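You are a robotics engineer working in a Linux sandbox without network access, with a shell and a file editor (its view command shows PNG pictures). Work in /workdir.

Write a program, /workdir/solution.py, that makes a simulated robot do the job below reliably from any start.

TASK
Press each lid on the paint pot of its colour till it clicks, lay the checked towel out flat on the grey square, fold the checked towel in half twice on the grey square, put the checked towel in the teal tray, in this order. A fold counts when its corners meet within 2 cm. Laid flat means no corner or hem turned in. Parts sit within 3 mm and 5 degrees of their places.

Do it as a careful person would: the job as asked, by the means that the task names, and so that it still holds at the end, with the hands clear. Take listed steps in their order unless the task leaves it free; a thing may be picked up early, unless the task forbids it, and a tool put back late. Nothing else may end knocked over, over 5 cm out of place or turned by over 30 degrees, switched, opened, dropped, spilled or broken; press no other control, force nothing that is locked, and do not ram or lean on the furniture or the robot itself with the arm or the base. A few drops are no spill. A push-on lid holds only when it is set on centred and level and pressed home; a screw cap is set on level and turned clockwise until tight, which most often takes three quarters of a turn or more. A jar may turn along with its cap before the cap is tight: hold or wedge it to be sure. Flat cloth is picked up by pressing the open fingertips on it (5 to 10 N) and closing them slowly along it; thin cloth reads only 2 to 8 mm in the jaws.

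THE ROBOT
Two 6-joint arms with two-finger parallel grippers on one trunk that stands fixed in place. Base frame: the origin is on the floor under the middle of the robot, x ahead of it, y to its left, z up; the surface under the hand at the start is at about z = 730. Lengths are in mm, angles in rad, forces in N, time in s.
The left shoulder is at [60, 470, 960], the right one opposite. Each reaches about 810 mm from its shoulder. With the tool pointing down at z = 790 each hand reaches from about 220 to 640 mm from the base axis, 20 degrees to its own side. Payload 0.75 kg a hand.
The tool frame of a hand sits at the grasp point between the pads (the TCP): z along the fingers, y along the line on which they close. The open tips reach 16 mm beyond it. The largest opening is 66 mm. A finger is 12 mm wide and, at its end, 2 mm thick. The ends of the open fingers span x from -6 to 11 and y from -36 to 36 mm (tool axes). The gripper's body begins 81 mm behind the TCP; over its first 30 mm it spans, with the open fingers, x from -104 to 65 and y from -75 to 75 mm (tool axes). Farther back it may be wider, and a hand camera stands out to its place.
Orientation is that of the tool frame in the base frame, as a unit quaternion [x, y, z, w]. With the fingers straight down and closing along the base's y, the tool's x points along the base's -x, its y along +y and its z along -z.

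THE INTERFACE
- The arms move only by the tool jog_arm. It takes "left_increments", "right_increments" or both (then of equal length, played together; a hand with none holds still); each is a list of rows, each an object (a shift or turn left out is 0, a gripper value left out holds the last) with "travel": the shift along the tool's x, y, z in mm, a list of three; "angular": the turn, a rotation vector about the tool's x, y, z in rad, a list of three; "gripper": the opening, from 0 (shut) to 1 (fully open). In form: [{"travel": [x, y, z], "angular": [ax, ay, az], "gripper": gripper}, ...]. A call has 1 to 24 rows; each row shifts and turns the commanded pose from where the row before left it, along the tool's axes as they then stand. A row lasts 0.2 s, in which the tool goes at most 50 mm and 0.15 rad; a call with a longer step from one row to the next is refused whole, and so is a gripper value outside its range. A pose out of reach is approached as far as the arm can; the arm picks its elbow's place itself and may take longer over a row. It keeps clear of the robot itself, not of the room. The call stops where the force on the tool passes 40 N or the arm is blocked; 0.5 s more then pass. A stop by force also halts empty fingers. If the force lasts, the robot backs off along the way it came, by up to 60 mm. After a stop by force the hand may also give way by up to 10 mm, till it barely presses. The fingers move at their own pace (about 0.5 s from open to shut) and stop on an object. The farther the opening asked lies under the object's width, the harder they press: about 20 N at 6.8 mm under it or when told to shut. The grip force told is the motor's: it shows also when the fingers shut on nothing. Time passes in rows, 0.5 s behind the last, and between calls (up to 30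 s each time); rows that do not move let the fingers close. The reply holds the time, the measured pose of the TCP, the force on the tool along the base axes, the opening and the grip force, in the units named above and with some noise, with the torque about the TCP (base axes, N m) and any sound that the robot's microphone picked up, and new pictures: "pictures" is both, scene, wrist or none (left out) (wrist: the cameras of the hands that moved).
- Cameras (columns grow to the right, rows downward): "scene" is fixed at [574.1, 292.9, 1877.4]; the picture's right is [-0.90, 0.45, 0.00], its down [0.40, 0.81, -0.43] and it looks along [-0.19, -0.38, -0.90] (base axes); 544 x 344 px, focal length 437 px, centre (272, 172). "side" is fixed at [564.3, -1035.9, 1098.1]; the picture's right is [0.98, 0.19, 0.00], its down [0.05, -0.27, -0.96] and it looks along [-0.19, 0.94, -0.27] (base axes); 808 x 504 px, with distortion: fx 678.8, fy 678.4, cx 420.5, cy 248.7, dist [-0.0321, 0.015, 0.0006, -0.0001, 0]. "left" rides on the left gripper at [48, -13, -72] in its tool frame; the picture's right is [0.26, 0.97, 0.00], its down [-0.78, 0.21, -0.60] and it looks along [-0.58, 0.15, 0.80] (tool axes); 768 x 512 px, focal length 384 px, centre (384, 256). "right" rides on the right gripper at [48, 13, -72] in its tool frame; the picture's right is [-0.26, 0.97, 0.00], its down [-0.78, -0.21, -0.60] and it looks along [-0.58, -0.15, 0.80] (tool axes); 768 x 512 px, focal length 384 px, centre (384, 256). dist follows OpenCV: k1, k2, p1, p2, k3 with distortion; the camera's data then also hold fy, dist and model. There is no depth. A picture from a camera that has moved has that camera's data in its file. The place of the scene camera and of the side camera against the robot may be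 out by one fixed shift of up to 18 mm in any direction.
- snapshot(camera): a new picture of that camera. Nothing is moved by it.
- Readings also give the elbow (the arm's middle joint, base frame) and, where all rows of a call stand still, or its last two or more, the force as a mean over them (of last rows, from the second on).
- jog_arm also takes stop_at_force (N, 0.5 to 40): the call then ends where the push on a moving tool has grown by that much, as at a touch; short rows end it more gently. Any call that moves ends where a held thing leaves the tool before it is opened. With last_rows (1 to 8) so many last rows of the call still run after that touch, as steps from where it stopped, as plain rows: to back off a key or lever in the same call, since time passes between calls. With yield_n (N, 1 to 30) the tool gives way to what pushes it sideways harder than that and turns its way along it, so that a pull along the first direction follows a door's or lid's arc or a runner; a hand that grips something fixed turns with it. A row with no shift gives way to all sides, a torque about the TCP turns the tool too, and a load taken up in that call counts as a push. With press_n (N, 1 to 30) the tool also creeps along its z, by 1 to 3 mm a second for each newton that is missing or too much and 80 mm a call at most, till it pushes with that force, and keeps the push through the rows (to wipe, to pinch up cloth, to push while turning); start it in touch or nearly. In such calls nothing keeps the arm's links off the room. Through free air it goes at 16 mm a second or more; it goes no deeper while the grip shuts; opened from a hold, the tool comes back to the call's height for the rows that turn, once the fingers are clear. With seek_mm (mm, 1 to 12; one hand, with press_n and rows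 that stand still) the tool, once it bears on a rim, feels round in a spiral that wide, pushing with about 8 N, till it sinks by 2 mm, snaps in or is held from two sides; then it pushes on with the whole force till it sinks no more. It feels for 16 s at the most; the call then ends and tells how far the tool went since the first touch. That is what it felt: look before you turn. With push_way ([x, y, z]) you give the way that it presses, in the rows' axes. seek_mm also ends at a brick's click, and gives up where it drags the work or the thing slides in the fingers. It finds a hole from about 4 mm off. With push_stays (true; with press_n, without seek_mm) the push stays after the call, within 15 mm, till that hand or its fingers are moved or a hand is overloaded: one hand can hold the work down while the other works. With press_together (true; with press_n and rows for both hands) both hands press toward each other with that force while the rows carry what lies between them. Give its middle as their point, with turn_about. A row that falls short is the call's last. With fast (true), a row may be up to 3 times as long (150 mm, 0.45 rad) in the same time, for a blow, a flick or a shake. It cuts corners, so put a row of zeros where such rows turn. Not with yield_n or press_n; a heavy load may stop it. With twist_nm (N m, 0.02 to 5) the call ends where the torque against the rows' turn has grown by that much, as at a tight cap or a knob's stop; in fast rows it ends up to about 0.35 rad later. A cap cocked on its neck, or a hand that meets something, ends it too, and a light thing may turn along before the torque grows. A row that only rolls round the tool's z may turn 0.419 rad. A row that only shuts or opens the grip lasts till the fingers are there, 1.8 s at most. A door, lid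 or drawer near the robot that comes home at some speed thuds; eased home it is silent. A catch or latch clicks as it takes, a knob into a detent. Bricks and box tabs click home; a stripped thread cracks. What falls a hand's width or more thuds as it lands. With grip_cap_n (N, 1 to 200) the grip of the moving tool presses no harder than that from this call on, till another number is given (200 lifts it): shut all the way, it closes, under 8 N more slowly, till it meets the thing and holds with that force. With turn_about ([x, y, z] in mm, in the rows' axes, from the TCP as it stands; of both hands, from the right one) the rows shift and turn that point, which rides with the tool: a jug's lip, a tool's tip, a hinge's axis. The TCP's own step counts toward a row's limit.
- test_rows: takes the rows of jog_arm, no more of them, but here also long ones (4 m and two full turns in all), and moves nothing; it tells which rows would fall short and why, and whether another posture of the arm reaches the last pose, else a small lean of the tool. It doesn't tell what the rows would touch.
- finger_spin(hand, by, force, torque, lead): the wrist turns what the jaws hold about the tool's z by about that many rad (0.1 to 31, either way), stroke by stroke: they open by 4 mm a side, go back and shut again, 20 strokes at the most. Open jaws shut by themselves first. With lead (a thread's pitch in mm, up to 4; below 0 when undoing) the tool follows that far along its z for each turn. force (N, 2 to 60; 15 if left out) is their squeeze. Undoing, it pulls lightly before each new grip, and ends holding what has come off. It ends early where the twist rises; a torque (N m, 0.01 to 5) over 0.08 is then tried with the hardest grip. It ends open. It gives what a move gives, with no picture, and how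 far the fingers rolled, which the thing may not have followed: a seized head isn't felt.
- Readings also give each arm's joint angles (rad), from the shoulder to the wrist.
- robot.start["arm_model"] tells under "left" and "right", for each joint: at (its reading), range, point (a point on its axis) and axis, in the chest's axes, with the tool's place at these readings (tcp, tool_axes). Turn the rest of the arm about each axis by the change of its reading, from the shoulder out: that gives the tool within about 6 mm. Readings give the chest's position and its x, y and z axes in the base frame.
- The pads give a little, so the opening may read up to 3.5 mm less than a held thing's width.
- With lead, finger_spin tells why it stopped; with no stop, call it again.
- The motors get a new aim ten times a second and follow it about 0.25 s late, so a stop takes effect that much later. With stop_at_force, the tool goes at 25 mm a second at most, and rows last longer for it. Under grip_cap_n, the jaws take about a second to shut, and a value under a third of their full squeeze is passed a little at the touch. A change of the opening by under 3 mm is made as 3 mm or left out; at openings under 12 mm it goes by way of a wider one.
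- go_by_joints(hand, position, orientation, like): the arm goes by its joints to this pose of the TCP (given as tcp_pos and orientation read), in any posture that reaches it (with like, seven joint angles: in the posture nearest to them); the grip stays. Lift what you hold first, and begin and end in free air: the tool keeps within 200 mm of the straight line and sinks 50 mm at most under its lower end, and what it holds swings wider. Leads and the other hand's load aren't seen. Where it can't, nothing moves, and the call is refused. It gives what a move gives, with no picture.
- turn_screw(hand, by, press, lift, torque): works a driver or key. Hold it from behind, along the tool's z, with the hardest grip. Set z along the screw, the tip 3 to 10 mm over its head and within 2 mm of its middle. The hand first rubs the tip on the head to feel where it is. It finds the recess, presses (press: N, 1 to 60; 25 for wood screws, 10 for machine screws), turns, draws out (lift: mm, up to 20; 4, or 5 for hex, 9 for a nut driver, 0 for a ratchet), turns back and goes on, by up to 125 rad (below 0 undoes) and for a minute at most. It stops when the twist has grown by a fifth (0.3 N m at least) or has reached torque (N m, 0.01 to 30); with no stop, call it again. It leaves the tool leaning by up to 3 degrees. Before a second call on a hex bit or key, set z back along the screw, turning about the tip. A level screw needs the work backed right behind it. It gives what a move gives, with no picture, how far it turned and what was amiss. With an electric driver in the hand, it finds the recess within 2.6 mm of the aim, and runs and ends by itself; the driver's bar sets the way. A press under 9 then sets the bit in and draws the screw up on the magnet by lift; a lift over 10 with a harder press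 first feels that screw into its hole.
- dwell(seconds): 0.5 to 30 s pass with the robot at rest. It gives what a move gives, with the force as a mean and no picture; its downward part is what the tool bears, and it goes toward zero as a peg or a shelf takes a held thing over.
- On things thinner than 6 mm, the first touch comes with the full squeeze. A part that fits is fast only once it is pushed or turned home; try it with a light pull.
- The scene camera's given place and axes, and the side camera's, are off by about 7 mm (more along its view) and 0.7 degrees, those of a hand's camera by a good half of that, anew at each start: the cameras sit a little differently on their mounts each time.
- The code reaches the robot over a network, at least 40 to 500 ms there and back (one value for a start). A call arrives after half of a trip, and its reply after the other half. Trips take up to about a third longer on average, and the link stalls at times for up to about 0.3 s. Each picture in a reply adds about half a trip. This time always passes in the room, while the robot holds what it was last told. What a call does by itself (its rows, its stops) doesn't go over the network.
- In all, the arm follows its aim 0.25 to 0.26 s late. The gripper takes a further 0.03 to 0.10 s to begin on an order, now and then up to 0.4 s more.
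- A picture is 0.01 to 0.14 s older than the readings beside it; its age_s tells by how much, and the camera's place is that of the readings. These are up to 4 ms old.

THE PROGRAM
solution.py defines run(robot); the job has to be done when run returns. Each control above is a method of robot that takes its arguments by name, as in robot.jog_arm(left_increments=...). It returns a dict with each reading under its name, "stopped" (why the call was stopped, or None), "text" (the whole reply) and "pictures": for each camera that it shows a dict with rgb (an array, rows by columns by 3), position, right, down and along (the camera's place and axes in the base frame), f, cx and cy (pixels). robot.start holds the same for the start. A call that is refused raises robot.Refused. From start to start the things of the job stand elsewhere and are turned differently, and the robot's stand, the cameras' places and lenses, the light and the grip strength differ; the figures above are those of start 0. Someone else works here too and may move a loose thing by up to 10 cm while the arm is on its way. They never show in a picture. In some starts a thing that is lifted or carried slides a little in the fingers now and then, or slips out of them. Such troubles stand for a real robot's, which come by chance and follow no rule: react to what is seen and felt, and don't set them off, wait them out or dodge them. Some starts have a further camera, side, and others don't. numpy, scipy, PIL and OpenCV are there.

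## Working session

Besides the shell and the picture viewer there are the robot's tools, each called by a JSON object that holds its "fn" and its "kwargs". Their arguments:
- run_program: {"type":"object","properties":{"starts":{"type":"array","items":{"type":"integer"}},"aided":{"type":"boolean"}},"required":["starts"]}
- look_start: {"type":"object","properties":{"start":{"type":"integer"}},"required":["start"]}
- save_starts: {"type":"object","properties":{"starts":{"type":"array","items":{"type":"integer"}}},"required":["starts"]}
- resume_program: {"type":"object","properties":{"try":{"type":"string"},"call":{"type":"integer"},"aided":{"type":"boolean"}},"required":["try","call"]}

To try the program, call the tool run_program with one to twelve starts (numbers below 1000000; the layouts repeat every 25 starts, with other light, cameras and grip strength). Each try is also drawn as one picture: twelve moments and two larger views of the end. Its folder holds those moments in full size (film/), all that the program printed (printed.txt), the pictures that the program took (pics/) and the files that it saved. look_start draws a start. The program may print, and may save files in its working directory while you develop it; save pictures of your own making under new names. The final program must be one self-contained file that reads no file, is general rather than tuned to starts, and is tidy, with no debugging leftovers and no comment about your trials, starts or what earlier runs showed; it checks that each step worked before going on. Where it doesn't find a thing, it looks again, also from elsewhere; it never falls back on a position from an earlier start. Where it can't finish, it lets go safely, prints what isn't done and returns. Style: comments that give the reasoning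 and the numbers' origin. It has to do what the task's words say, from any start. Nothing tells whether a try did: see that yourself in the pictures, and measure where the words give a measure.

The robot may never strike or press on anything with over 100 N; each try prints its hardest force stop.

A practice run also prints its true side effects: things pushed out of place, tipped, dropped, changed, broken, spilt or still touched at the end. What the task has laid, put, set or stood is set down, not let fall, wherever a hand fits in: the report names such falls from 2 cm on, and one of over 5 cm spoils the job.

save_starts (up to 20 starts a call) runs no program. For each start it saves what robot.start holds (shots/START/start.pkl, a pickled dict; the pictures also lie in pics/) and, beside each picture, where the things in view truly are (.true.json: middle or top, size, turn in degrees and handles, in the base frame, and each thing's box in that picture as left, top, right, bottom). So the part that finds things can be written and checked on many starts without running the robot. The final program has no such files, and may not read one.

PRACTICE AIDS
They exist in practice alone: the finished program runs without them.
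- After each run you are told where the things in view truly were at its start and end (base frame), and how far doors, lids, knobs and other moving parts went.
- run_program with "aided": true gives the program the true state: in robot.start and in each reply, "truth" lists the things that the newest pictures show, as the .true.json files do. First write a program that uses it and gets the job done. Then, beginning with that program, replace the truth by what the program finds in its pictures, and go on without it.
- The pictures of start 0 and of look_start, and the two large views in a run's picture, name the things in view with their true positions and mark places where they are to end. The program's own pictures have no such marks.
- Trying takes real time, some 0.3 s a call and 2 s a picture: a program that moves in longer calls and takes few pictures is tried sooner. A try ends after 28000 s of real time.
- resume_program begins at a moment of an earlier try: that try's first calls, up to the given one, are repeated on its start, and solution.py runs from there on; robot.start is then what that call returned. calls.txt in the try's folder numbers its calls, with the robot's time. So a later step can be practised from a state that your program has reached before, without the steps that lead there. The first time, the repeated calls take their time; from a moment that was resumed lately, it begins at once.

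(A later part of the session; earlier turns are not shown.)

```bash
cd /workdir && ls && wc -l src/*.py dev/*.py && cat mk.py && cat dev/both.py && cat dev/tw2.py
```

```text
dev
earsheet.py
ed.py
foldsheet.py
geo.py
hemsheet.py
last.sh
lg.sh
lib.py
mk.py
mont.py
outl.py
pics
runs
seq.py
shots
shp.py
solution.py
src
src_old1
src_old2
src_old3
src_old4
src_old5
start0
summ.sh
tmp
truth.py
   159 src/a_head.py
   351 src/b_arm.py
   167 src/c_square.py
   100 src/d_lidsee.py
   210 src/e_lids.py
   180 src/f_clothsee.py
   129 src/f_clothsee2.py
    33 src/f_tray.py
   294 src/g_towel.py
   514 src/h_job.py
    26 src/i_main.py
     5 dev/both.py
    59 dev/devlog.py
    22 dev/e1.py
     2 dev/e10.py
     8 dev/e11.py
    34 dev/e12.py
    25 dev/e13.py
    29 dev/e14.py
    34 dev/e15.py
    11 dev/e16.py
    32 dev/e17.py
    16 dev/e18.py
    35 dev/e19.py
    19 dev/e2.py
    38 dev/e20.py
    29 dev/e21.py
    39 dev/e22.py
    10 dev/e23.py
    21 dev/e24.py
     7 dev/e25.py
     7 dev/e26.py
    16 dev/e27.py
    14 dev/e28.py
    10 dev/e29.py
    32 dev/e3.py
    17 dev/e30.py
    26 dev/e31.py
    16 dev/e32.py
    10 dev/e33.py
    17 dev/e34.py
    11 dev/e35.py
    23 dev/e36.py
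    15 dev/e37.py
    13 dev/e38.py
     6 dev/e39.py
    20 dev/e4.py
    20 dev/e40.py
    22 dev/e41.py
    16 dev/e42.py
    14 dev/e43.py
    17 dev/e44.py
    11 dev/e45.py
    14 dev/e5.py
    10 dev/e6.py
    52 dev/e7.py
    13 dev/e8.py
    51 dev/e9.py
    60 dev/grid0.py
    67 dev/lib0.py
    89 dev/lib1.py
    15 dev/show.py
   104 dev/tools.py
    31 dev/tw.py
    17 dev/tw2.py
  3514 total
import sys,glob,pickle,re
args=sys.argv[1:]; extra=''
if '--from' in args:
    i=args.index('--from'); run=args[i+1]; del args[i:i+2]
    s=int(run.split('start')[1])%25
    d=pickle.load(open(f'/workdir/shots/{s}/start.pkl','rb'))
    st=[l for l in open(f'/workdir/runs/{run}/log.txt') if l.startswith('STATE')][0].split(' ',2)[2]
    extra=f"\nMODEL={d['arm_model']!r}\nSTATE={st}\ndef resumed(robot):\n    robot.start['arm_model']=MODEL; robot.start['chest position']=[0,0,960]\n    rig=Rig(robot); load_state(rig,STATE); save_state(rig); return rig\n"
parts=[open(p).read() for p in sorted(glob.glob('/workdir/src/*.py'))]
parts+= [open('/workdir/dev/devlog.py').read(),extra]+[open(p).read() for p in args]
s='\n'.join(parts); compile(s,'s','exec'); open('/workdir/solution.py','w').write(s)
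_lr=Lids.run
def lr(self):
    try: _lr(self)
    except Unfinished as e: say('LIDS FAILED',e); print('LIDS FAILED',e)
Lids.run=lr
CAP=720
HALF,QUARTER,STORED=Shape(TOWEL/(2,1),20,25,28,25),Shape(TOWEL/2,20,25,28,25),Shape(TOWEL/2,60,60,60,60)
_tr=trace
def trace(rig,rows,reply,options):
    _tr(rig,rows,reply,options); rig.t=reply['time_s']
_sp=Towel.spread
def sp(self,o):
    if self.rig.t>CAP: raise Unfinished('time cap')
    _sp(self,o)
Towel.spread=sp
def run(robot):
    rig=Rig(robot); towel=Towel(rig)
    try:
        calibrate(rig); save_state(rig); towel.run(); print('DONE', rig.t); say('ALLDONE',rig.t)
    except (Unfinished, robot.Refused) as reason:
        say('UNFINISHED', reason); print(reason)
    truth_towel(rig,'step3')
```

```bash
cd /workdir && cat src/h_job.py
```

```text
# ---------------------------------------------------------------- spreading, folding and putting away

ROUNDS = 50
RUN = 290  # how far the hands must go to lay the towel's width without slack
EDGE = -22.0  # x, from the square's corner, of the counter's front edge
LANE = 95.0  # x, from the square's corner, of the line that the towel is drawn out along
# Where a hand looks for the towel: x and y from the square's corner, and yaw; the right hand looks right of y = -100.
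SEARCHES = [(90, -60, -60), (150, 250, 0), (250, -200, 0), (100, -380, 0), (330, 350, 0)]
# The towel's outline after no, one and two folds, and in the tray: its sides, by how much these may be
# shorter and longer, and how far it may stray from its corners and from straight sides. A neat towel
# measures within 7 mm on all of these; a corner or hem that is turned in or sticks out makes 15 or more.
Shape = namedtuple("Shape", "size shorter longer dent wave")
SPREAD_OUT, FLAT, HALF = Shape(TOWEL, 45, 15, 35, 25), Shape(TOWEL, 18, 10, 16, 15), Shape(TOWEL / (2, 1), 12, 16, 17, 15)
QUARTER, STORED = Shape(TOWEL / 2, 9, 12, 12, 10), Shape(TOWEL / 2, 28, 28, 22, 18)


class Towel(Hands):
    """The towel's part of the job.

    Cloth is always laid by letting it hang and then dragging it while the hands sink. As its lowest
    edge touches down they sink by only 2 in 5, since a steeper descent tucks that edge under.
    """

    def __init__(self, rig):
        super().__init__(rig)
        self.moved = False  # off the lids
        self.last_grip, self.lays, self.pulls, self.sweeps = None, 0, 0, 0  # of the spreading so far
        self.misses = 0  # pinches that missed a layer of the folded towel
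        self.steps_done = 0  # of laying flat, folding, folding again and putting away

    def run(self):
        """Look, and do the step that the towel's shape calls for; after one that went wrong, spread it afresh."""
        self.find_tray()
        outline, tried = self.find(), 0
        for _ in range(ROUNDS):
            where = 150, 230
            folded = self.has_shape(outline, STORED) if tried == 3 else tried == 2 and self.lies_as(outline, QUARTER)
            if folded and self.tray.outside(outline.edge).max() < 0:
                self.steps_done = 4
                return
            if folded:
                self.steps_done = tried = 3
                where = self.tray.middle - self.rig.corner if self.put_away(outline) else (100, 80)
            elif tried >= 1 and self.lies_as(outline, HALF):
                self.steps_done = tried = 2
                self.fold_across(outline)
                where = 130, 130
            elif self.lies_as(outline, FLAT) and outline.area > 0.984 * TOWEL.prod() and not outline.bent_corners():
                self.steps_done = tried = 1
                self.lays, self.pulls, self.sweeps, self.misses = 0, 0, 0, 0
                self.fold_lengthwise(outline)
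            else:
                self.steps_done = tried = 0
                self.spread(outline)
            self.let_go()
            truth_towel(self.rig, 'step%d' % tried)
            outline = self.find(where)
        raise Unfinished("the towel does not come out neatly")

    def find(self, where=None):
        """The towel's whole outline with the hands clear of it, looking first where it is expected."""
        for x, y, yaw in ([] if where is None else [(*where, 0)]) + SEARCHES:
            stored = self.tray.outside(self.spot(x, y)) < -50
            arm, other = (self.right, self.left) if y < -100 or stored else (self.left, self.right)
            self.park(other)
            outline = self.outline(arm, self.spot(x, y), yaw)
            if outline.found:
                return outline
        raise Unfinished("the towel is not to be seen")

    def find_tray(self):
        self.park(self.right)
        if self.rig.scene_corner is not None:
            self.tray = find_tray(self.rig.overview(), self.rig.corner) or self.tray
        for x, y in ((330, -170), (250, -50), (330, -300)):
            if self.tray is None:
                self.tray = find_tray(self.view_of(self.right, self.spot(x, y), 450, 0), self.rig.corner)
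        if self.tray is None:
            raise Unfinished("the tray is not to be seen")
        say('TRAY', self.tray[0] - self.rig.corner, bearing(self.tray[1]))

    def has_shape(self, outline, shape):
        corners, dent, wave = outline.quadrangle()
        off = np.linalg.norm(np.roll(corners, -1, 0) - corners, axis=1) - np.tile(sorted(shape.size)[::-1], 2)
        place = outline.edge - self.rig.corner
        if abs(off).max() < 60: say('SHAPE', shape.size, 'off', off, 'dent %.1f wave %.1f area %.2f' % (dent, wave, outline.area / shape.size.prod()), place.min(0), place.max(0))
        return -shape.shorter < off.min() and off.max() < shape.longer and dent < shape.dent and wave < shape.wave

    def on_square(self, outline):
        place = outline.edge - self.rig.corner
        return place.min() > -2 and np.all(place < SQUARE + 2)

    def lies_as(self, outline, shape):
        return self.has_shape(outline, shape) and self.on_square(outline)

    def margin(self):
        """y for the towel's right hem: on the square, and clear of the tray, which may jut onto it."""
        return next((y for y in range(22, 150, 4)
                     if self.tray.outside(self.rig.corner + np.linspace((0, y), (320, y), 30)).min() > 15), 150)

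    @staticmethod
    def reaches(arm, tip):
        return arm.distance(tip.point + 45 * tip.inward) < REACH + 12

    def bring_near(self, outline, point):
        """Drag the towel by the least that brings point within the right hand's reach, but not onto the tray or off the counter."""
        shifts = np.mgrid[-120:41:5, -180:1:5].reshape(2, -1).T
        edges = outline.edge[::10] + shifts[:, None]
        faults = (3 * (self.right.distance(point + shifts) - REACH + 10), 10 - self.tray.outside(edges).min(1),
                  self.rig.corner[0] + EDGE + 12 - edges[..., 0].min(1))
        self.drag(outline, shifts[(np.linalg.norm(shifts, axis=1) + 3 * np.maximum(faults, 0).sum(0)).argmin()].astype(float))

    def plan_lay(self, away, gap, full):
        """For a lay away from the robot or towards it: the right hand's start and end, and the left's bearing from it.

        Where the tray or the right arm's reach leave no room for the whole run, a slanting lay may have it.
        """
        corner, best = self.rig.corner, (np.inf,)
        ends = corner + np.mgrid[0:401:8, -100:201:8].reshape(2, -1).T
        for line, run in product(range(65, 116, 5), range(full, 179, -20)):
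            side = heading(line)
            way = across(side) * (-1 if away else 1)
            lefts, starts = ends + gap * side, ends - run * way
            towel = ends[:, None] + [a * side + b * way for a in (-30, gap + 30) for b in (36, -239)]
            right_hem = ends[:, None] - 30 * side - np.outer(np.arange(-36, run - 20, 20), way)
            faults = (self.right.distance(ends) - REACH, self.left.distance(lefts) - REACH,
                      self.right.distance(starts) - HIGH_REACH,
                      265 - np.minimum(ends, lefts)[:, 0],  # any nearer, and the hands would meet the robot's bench
                      np.maximum(ends, lefts)[:, 0] - (corner[0] + SILL - 92),  # the finger rail is 75 to each side
                      max(200, corner[0] - 35) - np.minimum(starts, starts + gap * side)[:, 0],  # the cloth hangs clear of it
                      # The hand leans near the tray, so that the roots of its fingers have to clear the rim too.
                      42 - self.tray.outside(ends), 35 - self.tray.outside(ends - (20, 30)),
                      8 - self.tray.outside(right_hem).min(1))
            off_square = np.maximum(corner + 10 - towel, 0).max(1).sum(1)
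            costs = (10 * np.maximum(faults, 0).sum(0) + full - run + 1.5 * abs(line - 90) + 0.3 * off_square
                     + 0.1 * self.right.distance(towel[:, :2]).max(1))
            k = costs.argmin()
            if costs[k] < best[0]:
                best = costs[k], starts[k] - corner, ends[k] - corner, line
        return best[1:]

    # ---- spreading

    def take_to_square(self):
        """Take the towel off a lid, if that has not been done yet; tells whether it was taken now."""
        if self.moved:
            return False
        self.find_tray()
        for _ in range(4):
            if not self.moved:
                self.draw_out(self.find())
                self.let_go()
        self.park(self.left)
        return True

    def spread(self, outline):
        """One move towards a flat towel: pull it straight if it is nearly so, lay it by a hem if one shows, else bare one."""
        hems = [(right, left) for right, left in outline.checks.whole_hems() if unit(left.point - right.point)[1] > 0.3]
        say('HEMS', round(outline.area / TOWEL.prod(), 2), len(hems), 'pulls', self.pulls, 'lays', self.lays)
        diagonals = outline.checks.diagonals()
        spread_out = self.has_shape(outline, SPREAD_OUT)
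        bent = outline.bent_corners() if spread_out else []
        if spread_out and not self.on_square(outline) and self.pulls < 4:
            say('DRAG')
            self.pulls += 1
            self.drag(outline, self.rig.corner + (25, self.margin()) - outline.edge.min(0))
        elif bent and self.sweeps < 2:
            self.sweeps += 1
            self.flatten(outline, bent)
        elif bent and self.lays < 4:
            self.last_grip, self.pulls, self.sweeps, self.lays = None, 0, 0, self.lays + 1
            self.turn_over(outline)
        elif diagonals and 0.8 < norm(diagonals[0][1].point - diagonals[0][0].point) / norm(TOWEL) < 0.985 and self.pulls < 4:
            self.pulls += 1
            self.pull_straight(*diagonals)
        elif hems and self.lays < 4:
            right, left = max(hems, key=lambda hem: self.is_near(*hem))
            if not self.reaches(self.right, right):
                say('NEAR')
                self.lays += 0.5
                self.bring_near(outline, right.point + 45 * right.inward)
                return
            self.last_grip, self.pulls, self.sweeps, self.lays = None, 0, 0, self.lays + 1
            if self.take_hem(right, left):
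                self.lay_by_hem(self.is_near(right, left))
        else:
            self.pulls, self.sweeps, self.lays = 0, 0, 0
            if self.draw_out(outline) and self.show_ears() and self.take_ear():
                self.lay_by_hem(True)

    @staticmethod
    def is_near(right, left):
        """Whether a hem is on the robot's side of the cloth."""
        return (right.inward + left.inward) @ across(left.point - right.point) < 0

    def draw_out(self, outline):
        """The left hand hangs the towel from a tip and lays it along the lane; it then still holds that tip.

        The corner that is farthest from the grip hangs lowest, and so trails and comes to lie free.
        Tells whether the tip is likely to be a corner itself: one that the stripes prove, or one that trailed.
        """
        def merit(tip):
            far = 0.0 if last_grip is None else norm(tip.point - last_grip) / 300
            return (far - tip.error / 10 - self.left.lean_for(at(tip.point, TABLE)) / 60
                    - (self.tray.outside(tip.point) < 30))

        last_grip, self.last_grip = self.last_grip, None
        tips = sorted(outline.handles(), key=merit)
        near = [tip for tip in tips if self.reaches(self.left, tip)]
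        if not near:
            self.park(self.left)
            tips = [tip for tip in tips if self.reaches(self.right, tip)]
            if tips and self.take(self.right, tips[-1]) and self.lift(150):
                self.carry({self.right: -90}, [(LANE, -100, 250), (*self.in_reach(LANE, 100, (0, -1)), 30)])
            return False
        self.park(self.right)
        if not (self.take(self.left, near[-1]) and self.lift(160)):
            return False
        first = -175 - self.rig.corner[1]  # as far to the right as the arm reaches up there
        last = min(505, self.in_reach(LANE, 300, (0, -1))[1] + 305)
        way = {self.left: -90}
        # Hung from a corner the towel is up to 430 long, from elsewhere down to 300.
        if not (self.carry(way, [(LANE, first + 100, 455), (LANE, first, 435)], step=35)
                and self.carry(way, [(LANE, first + 375, 285), (LANE, last - 15, 110), (LANE, last, 25)])):
            return False
        self.last_grip, self.moved = self.left.tip[:2], True
        truth_towel(self.rig, 'drawn')
        return last_grip is not None or isinstance(near[-1], Corner)

    def show_ears(self):
        """The right hand takes the trailing corner too, and the towel is laid folded along the line between the two.

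        If that is a diagonal, the other two corners then stick out towards the robot, one flap on the other.
        The hand holds on whose corner shares a long hem with the upper one.
        """
        held = self.left.tip[:2]
        for back in (385, 290):
            outline = self.outline(self.right, self.spot(LANE, held[1] - self.rig.corner[1] - back), 80, 440, 1)
            tips = [tip for tip in outline.handles() if norm(tip.point - held) > 270]
            if tips:
                break
        else:
            return False
        tip = max(tips, key=lambda tip: norm(tip.point - held) - 4 * tip.error)
        if not (self.reaches(self.right, tip) and self.take(self.right, tip)):
            return False
        if self.right.width > 4 and not isinstance(self.taken[self.right], Corner):
            return False
        if not self.carry({self.right: 90, self.left: -90}, [(LANE, 75, 265)], self.gap() - 15):
            return False
        gap = self.stretch(440) - 10
        if gap < 380:  # no diagonal: that leaves about 415
            self.carry({self.right: 90, self.left: -90}, [(LANE, 75, 30)], gap)
            self.last_grip = self.left.tip[:2]
            return False
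        self.last_grip = None
        start, end, line = self.plan_lay(True, gap, RUN)
        # The flaps hang side by side, and the one nearer the robot ends on top. Which that is depends on the face that was up.
        surest = min(self.taken.values(), key=lambda tip: tip.error)
        mirrored = isinstance(surest, Corner) and across(surest.along) @ surest.side > 0
        say('EARS', 'mirror' if mirrored else 'plain' if isinstance(surest, Corner) else 'unknown', start, end, line)
        if not self.carry({self.right: line, self.left: line + 180},  # the flaps hang up to 230 low
                          [(*start, 245), (*(0.65 * start + 0.35 * end), 180), (*end, 9)], gap, 20):
            return False
        self.smooth_down({self.right: -15 * heading(line)} if mirrored else {self.left: 15 * heading(line)})
        return True

    def take_ear(self):
        """The free hand takes the ear that shares a long hem with the corner in the other.

        If the other ear's flap lies across that hem it would be left hanging over it: so it is folded back first.
        """
        holder, arm = (self.right, self.left) if self.right in self.twist else (self.left, self.right)
        held, line = holder.tip[:2], unit((arm.tip - holder.tip)[:2])
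        out = across(line) * np.sign(line[1])
        for first in (True, False):
            outline = self.outline(arm, held + 215 * line + 135 * out, 0, 490, 1)
            truth_towel(self.rig, 'ears')
            checks = outline.checks
            ears = [tip for tip in outline.handles() if (tip.point - held) @ out > 50 and norm(tip.point - held) < 390]
            # From the grip, the far end of the long hem lies 360 mm off and that of the short one 245; less with creases.
            longs = [tip for tip in ears if (norm(tip.point - held) > 250 and unit(held - tip.point) @ tip.along > 0.8
                                             if isinstance(tip, Corner) else norm(tip.point - held) > 300)]
            shorts = [tip for tip in ears if isinstance(tip, Corner) and unit(held - tip.point) @ tip.side > 0.8]
            long = min(longs, key=lambda tip: tip.error, default=None)
            say('EAR', first, [(int(norm(t.point - held)), type(t).__name__, isinstance(t, Corner) and bool(checks.on_top(t))) for t in longs], [(int(norm(t.point - held)), bool(checks.on_top(t))) for t in shorts])
            free = isinstance(long, Corner) and checks.on_top(long)
            if first and shorts and not free and (long is None or checks.on_top(shorts[0])):
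                if not (self.reaches(arm, shorts[0]) and self.take(arm, shorts[0])):
                    return False
                here, there = arm.tip[:2] - self.rig.corner, held + 205 * line - 50 * out - self.rig.corner
                self.carry({arm: bearing(shorts[0].inward)},
                           [(*(0.8 * here + 0.2 * there), 70), (*(0.4 * here + 0.6 * there), 90), (*there, 35)])
                self.let_go(arm)
            elif long is not None and self.reaches(arm, long):
                way = unit(held - long.point)
                self.twist[holder] += wrap(bearing(line) - bearing(-way))
                return self.take(arm, long, long.along if isinstance(long, Corner) else way)
            else:
                break
        return False

    def take_hem(self, right, left):
        way = unit(left.point - right.point)
        self.park(self.right)
        return self.take(self.left, left, -way) and self.take(self.right, right, way)

    def lay_by_hem(self, near, over=False):
        """Hang the towel from both ends of a long hem and lay it out, with the same face up as the hem has now or turned over.

        The pleats run along the hem; slanting ones would leave ridges across the towel. Beyond them a strip
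        hangs down, which the drag would tuck under: so the hands stay above it until the end.
        """
        if not (self.lift(120) and self.carry({self.right: 90, self.left: -90}, [(140, 75, 300)], min(self.gap() - 10, 290))):
            return
        gap = self.stretch(350)
        truth_towel(self.rig, 'hem')
        if over:
            self.lay_on_counter(not near, gap, smooth=False)
        elif near and self.rig.corner[0] + EDGE > BENCH_X + 20:
            self.lay_over_edge(gap)
        else:
            self.lay_on_counter(near, gap)

    def lay_over_edge(self, gap):
        """Lay the towel towards the robot and drop the strip past the counter's edge: drawn back over that, it comes out flat."""
        corner, ways = self.rig.corner, {self.right: 90, self.left: -90}
        end = max(EDGE - 10, BENCH_X + 18 - corner[0])
        y = min(self.margin() + 30, 385 - gap - corner[1])  # farther left, the hand would meet its own arm's base
        start = self.in_reach(end + RUN + 30, y, (-1, 0), HIGH_REACH)[0]
        say('LAY', True, start, end, y, 'back', 'E', 'farther', 0)
        # The other hem hangs 220 low under the hands, and a little lower between them. The tilt keeps the hands off the bench.
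        if (self.carry(ways, [(start, y, 245), (start - 75, y, 205)], gap, 20)
                and self.carry(ways, [(end, y, 36)], gap, 20, tilt=25)):
            self.let_go(self.left, opening=24)  # the right hand holds on, lest the towel slide to the floor
            truth_towel(self.rig, 'laid')
            outline = self.outline(self.left, self.spot(110, y + gap / 2), most=1)
            body = outline.points[outline.points[:, 0] > corner[0] + 90] - corner
            say('BODY', len(body) * CELL ** 2 // 100, body.mean(0) if len(body) else '', y + gap / 2)
            if len(body) * CELL ** 2 > 10000:
                shift = vec(TOWEL[0] + 28 - np.percentile(body[:, 0], 97), self.margin() + 30 - y)
                self.drag(outline, shift, corner + (70, body[:, 1].mean()))
                return
        self.lift(120)

    def lay_on_counter(self, near, gap, smooth=True):
        """Lay the towel out; the hands come down backwards, so that the strip slides out, and smooth their pleats."""
        start, end, line = self.plan_lay(not near, gap, RUN + 30)
        ways, way = {self.right: line, self.left: line + 180}, unit(end - start)
        farther = max(0, round(norm(end - start)) - RUN)
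        end = end - (JAWS / 2 + farther) * way
        say('LAY', near, start, end, line, 'back', 15, 'farther', farther)
        if (self.carry(ways, [(*start, 245), (*(start + 75 * way), 205), (*(end + 15 * way), 34)], gap, 20)
                and smooth and self.carry(ways, [(*end, 7)], gap, 10)):
            truth_towel(self.rig, 'laid')
            self.smooth_down({self.left: JAWS / 2 * way + 2 * heading(line),
                              self.right: JAWS / 2 * way - 2 * heading(line)}, farther)

    def flatten(self, outline, bent):
        """Sweep corners flat that are bent upward: the cloth keeps a crease, even as it hangs."""
        for corner, inward, dent in bent:
            pin = corner + np.clip(2 * dent + 25, 58, 78) * inward  # inside the tip, even if that lies right back
            arm, other = (self.left, self.right) if self.left.distance(pin) < 570 else (self.right, self.left)
            say('SWEEP', arm.name, corner - self.rig.corner, dent)
            if arm.distance(pin) > REACH + 12:
                self.sweeps -= 0.5
                self.bring_near(outline, pin)
                return
            self.park(other)
            self.unhook(arm, pin, -inward, OPEN, -2, 4)

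    def turn_over(self, outline):
        """A corner that no sweep gets flat is bent downward: turned over, it points up."""
        right, left = (side[0] for side in self.ends(outline))
        way = unit(left - right)
        say('FLIP')
        if self.take_hem(Tip(right, unit(way - across(way)), 90), Tip(left, unit(-way - across(way)), 90)):
            self.lay_by_hem(True, over=True)

    def pull_straight(self, shorter, longer):
        """The right hand pins the shorter diagonal and the left draws its other end out, till no slack is left in it."""
        (pin, end), (other, _) = shorter, longer
        way, slack = unit(end.point - pin.point), norm(TOWEL) - norm(end.point - pin.point)
        # Both press close to their corners, so as to be outside any fold.
        point = self.rig.corner + self.in_reach(*(pin.point + 32 * pin.inward - self.rig.corner),
                                                unit(other.point - pin.point))
        say('PULL', point - self.rig.corner, end.point - self.rig.corner, 'slack', slack, 'other', norm(TOWEL) - norm(other.point - _.point))
        options = [(abs(lean) + abs(yaw) / 10, tool(self.right.bearing(point) + yaw, lean))
                   for lean in range(-48, 49, 4) for yaw in range(-150, 151, 30)]
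        self.touch(self.right, point, self.rig.best_axes(self.right, at(point, TABLE), options), 14, 9, 2)
        self.rig.press(self.right, [{}], 9, push_stays=True)
        self.slide(self.left, end.point + 32 * end.inward, (max(slack, 0) + 6) * way, 14, 2)
        self.withdraw(self.right)

    # ---- folding

    @staticmethod
    def ends(outline):
        """The right and the left short side of the towel's outline, each as its near and its far corner."""
        corners = outline.quadrangle()[0]
        sides = sorted((corners[[1, 2]], corners[[3, 0]]), key=lambda side: side[:, 1].sum())
        return [side[side[:, 0].argsort()] for side in sides]

    def along(self, arm, point, way):
        """Axes for a pleat along way, as nearly as the arm's reach allows."""
        return self.rig.best_axes(arm, at(point, TABLE), [(abs(lean) + 2 * abs(twist), tool(bearing(way) + twist, lean))
                                                          for lean in range(-48, 49, 3) for twist in range(-24, 25, 8)])

    def raise_middle(self, arm, point, way, side, phase):
        """Raise a pleat along way on the towel's middle line near point, aiming by the stripes; gives the hand's axes."""
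        axes = self.along(arm, point, way)
        self.hover(arm, point, axes, JAWS)
        off = Outline([self.rig.look(arm)], self.rig.corner, self.tray).checks.off_middle(point, side, phase)
        self.pinch(arm, point - off * side, axes)
        say('MIDDLE', arm.name, 'first %.1f tip %.1f' % (off, (arm.tip[:2] - point) @ side + off))
        truth_towel(self.rig, 'pinched')
        return axes

    def fold_lengthwise(self, outline):
        """Lift the towel by its long middle line, so that both halves hang alike, and lay it down doubled."""
        right, left = (side.mean(0) for side in self.ends(outline))
        if self.right.distance(right + 35 * unit(left - right)) > REACH + 12:
            self.bring_near(outline, right + 35 * unit(left - right))
            outline = self.find((130, 210))
            right, left = (side.mean(0) for side in self.ends(outline))
        way, ways = unit(left - right), {self.right: 90, self.left: -90}
        phase = outline.checks.phase((right + left) / 2, across(way))
        say('HALFWAY', phase)
        self.park(self.right)
        right, left, side = right + 35 * way, left - 35 * way, across(way)
        # A leaning hand gathers up to 30 mm more from one side than from the other, an upright one under 10.
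        helped = self.right.distance(right) > 580
        if helped:
            self.raise_middle(self.left, right, -way, side, phase)
            right = self.left.tip[:2]
            self.rig.grip([self.left], 20)
            self.withdraw(self.left)
            truth_towel(self.rig, 'standing')
        if not self.caught(self.left, self.raise_middle(self.left, left, -way, side, phase), bearing(-way)):
            return
        if helped:
            axes = self.along(self.right, right, way)
            self.touch(self.right, right, axes, 34, 5)
            debug_view(self, self.right)
            self.rig.move({self.right: (self.right.tip + 4 * UP, axes)})
            self.rig.grip([self.right], 0, grip_cap_n=SQUEEZE)
            truth_towel(self.rig, 'grabbed')
        else:
            axes = self.raise_middle(self.right, right, way, side, phase)
        if not (self.caught(self.right, axes, bearing(way)) and self.lift(140)):
            return
        truth_towel(self.rig, 'hanging')
        y, gap = self.margin() + 35, self.gap()
        start = self.in_reach(310, y, (-1, 0), HIGH_REACH)[0]
        end = max(55, 268 - self.rig.corner[0])  # any nearer, and the hands would meet the robot's bench
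        # Less the pleat in the jaws, each half hangs 115 low.
        if self.carry(ways, [(start, y, 132), (start + 0.52 * (end - start), y, 80), (end, y, 9)], gap, 15):
            self.rig.grip(self.twist, 14)  # the pleat would stay standing: push it over
            self.rig.move({arm: [(arm.tip + (-22, 0, rise), arm.pose()[1]) for rise in (2, 16)] for arm in ways}, step=12)
            self.rig.grip(ways, 44)
            self.withdraw(*ways)

    def fold_across(self, outline):
        """Take the left end of the doubled towel over to its right end; held off its middle, it would roll up."""
        right, left = (side.mean(0) for side in self.ends(outline))
        way = unit(right - left)
        self.park(self.right)
        depth = 44 + 5 * (self.misses % 3)
        if not self.pinch_edge(self.left, left - (3, 0), way, depth, 2):  # the soft arm creeps outward as it presses
            self.misses += 1
            return
        start = self.left.tip[:2] - self.rig.corner
        # It ends as far inside the one end as it began inside the other, and 5 mm on: the outer layer has the longer bend.
        end = start + (norm(right - left) - 2 * depth + 5) * way
        arc = [(*(start + share * (end - start)), height) for share, height in ((0.15, 80), (0.5, 140), (0.8, 90), (1, 22))]
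        if self.carry({self.left: bearing(way)}, arc, step=18):
            self.let_go(opening=30)
            truth_towel(self.rig, 'hooked')
            self.unhook(self.left, self.rig.corner + end - 32 * way, way, OPEN)

    # ---- putting away

    def put_away(self, outline):
        """Draw the folded towel into the tray by the corner where its own four meet, so that these cannot part.

        Tells whether it has been carried there.
        """
        right, left = self.ends(outline)
        way = unit(left.mean(0) - right.mean(0))
        edge = right[1] + 28 * unit(right[0] - right[1])
        place = edge + 48 * way - self.rig.corner
        shift = self.in_reach(*place, (-0.3, -0.95), 560) - place  # for this pinch the right hand must be upright
        if shift.any():
            edge = edge + self.slide(self.left, np.mean([right, left], (0, 1)), shift, OPEN, 4)
        self.park(self.left)
        self.find_tray()
        if not self.pinch_edge(self.right, edge, way, 48 + 4 * (self.misses % 3), 4):
            self.misses += 1
            return False
        truth_towel(self.rig, 'pinched3')
        middle, along = self.tray.middle - self.rig.corner, self.tray.way
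        # In the end the pinch lies 40 mm beyond the towel's middle and 50 to its right; the towel trails
        # aslant behind it. At 130 mm up, the side that droops from the pinch clears the rim.
        start, end = self.right.tip[:2] - self.rig.corner, middle - 40 * across(along) - 50 * along
        back = 0.5 * across(along) + 0.87 * along
        if (self.carry({self.right: bearing(way)}, [(*start, 60), (*(0.85 * start + 0.15 * end), 125)], step=18)
                and self.carry({self.right: bearing(along)},
                               [(*(end + 150 * back), 130), (*(end + 50 * back), 70), (*end, 22)], step=15)):
            self.let_go(opening=44)
            truth_towel(self.rig, 'released')
            self.unhook(self.right, self.rig.corner + end + 12 * along, -along, 56, TRAY_FLOOR)
        self.find_tray()
        return True
```

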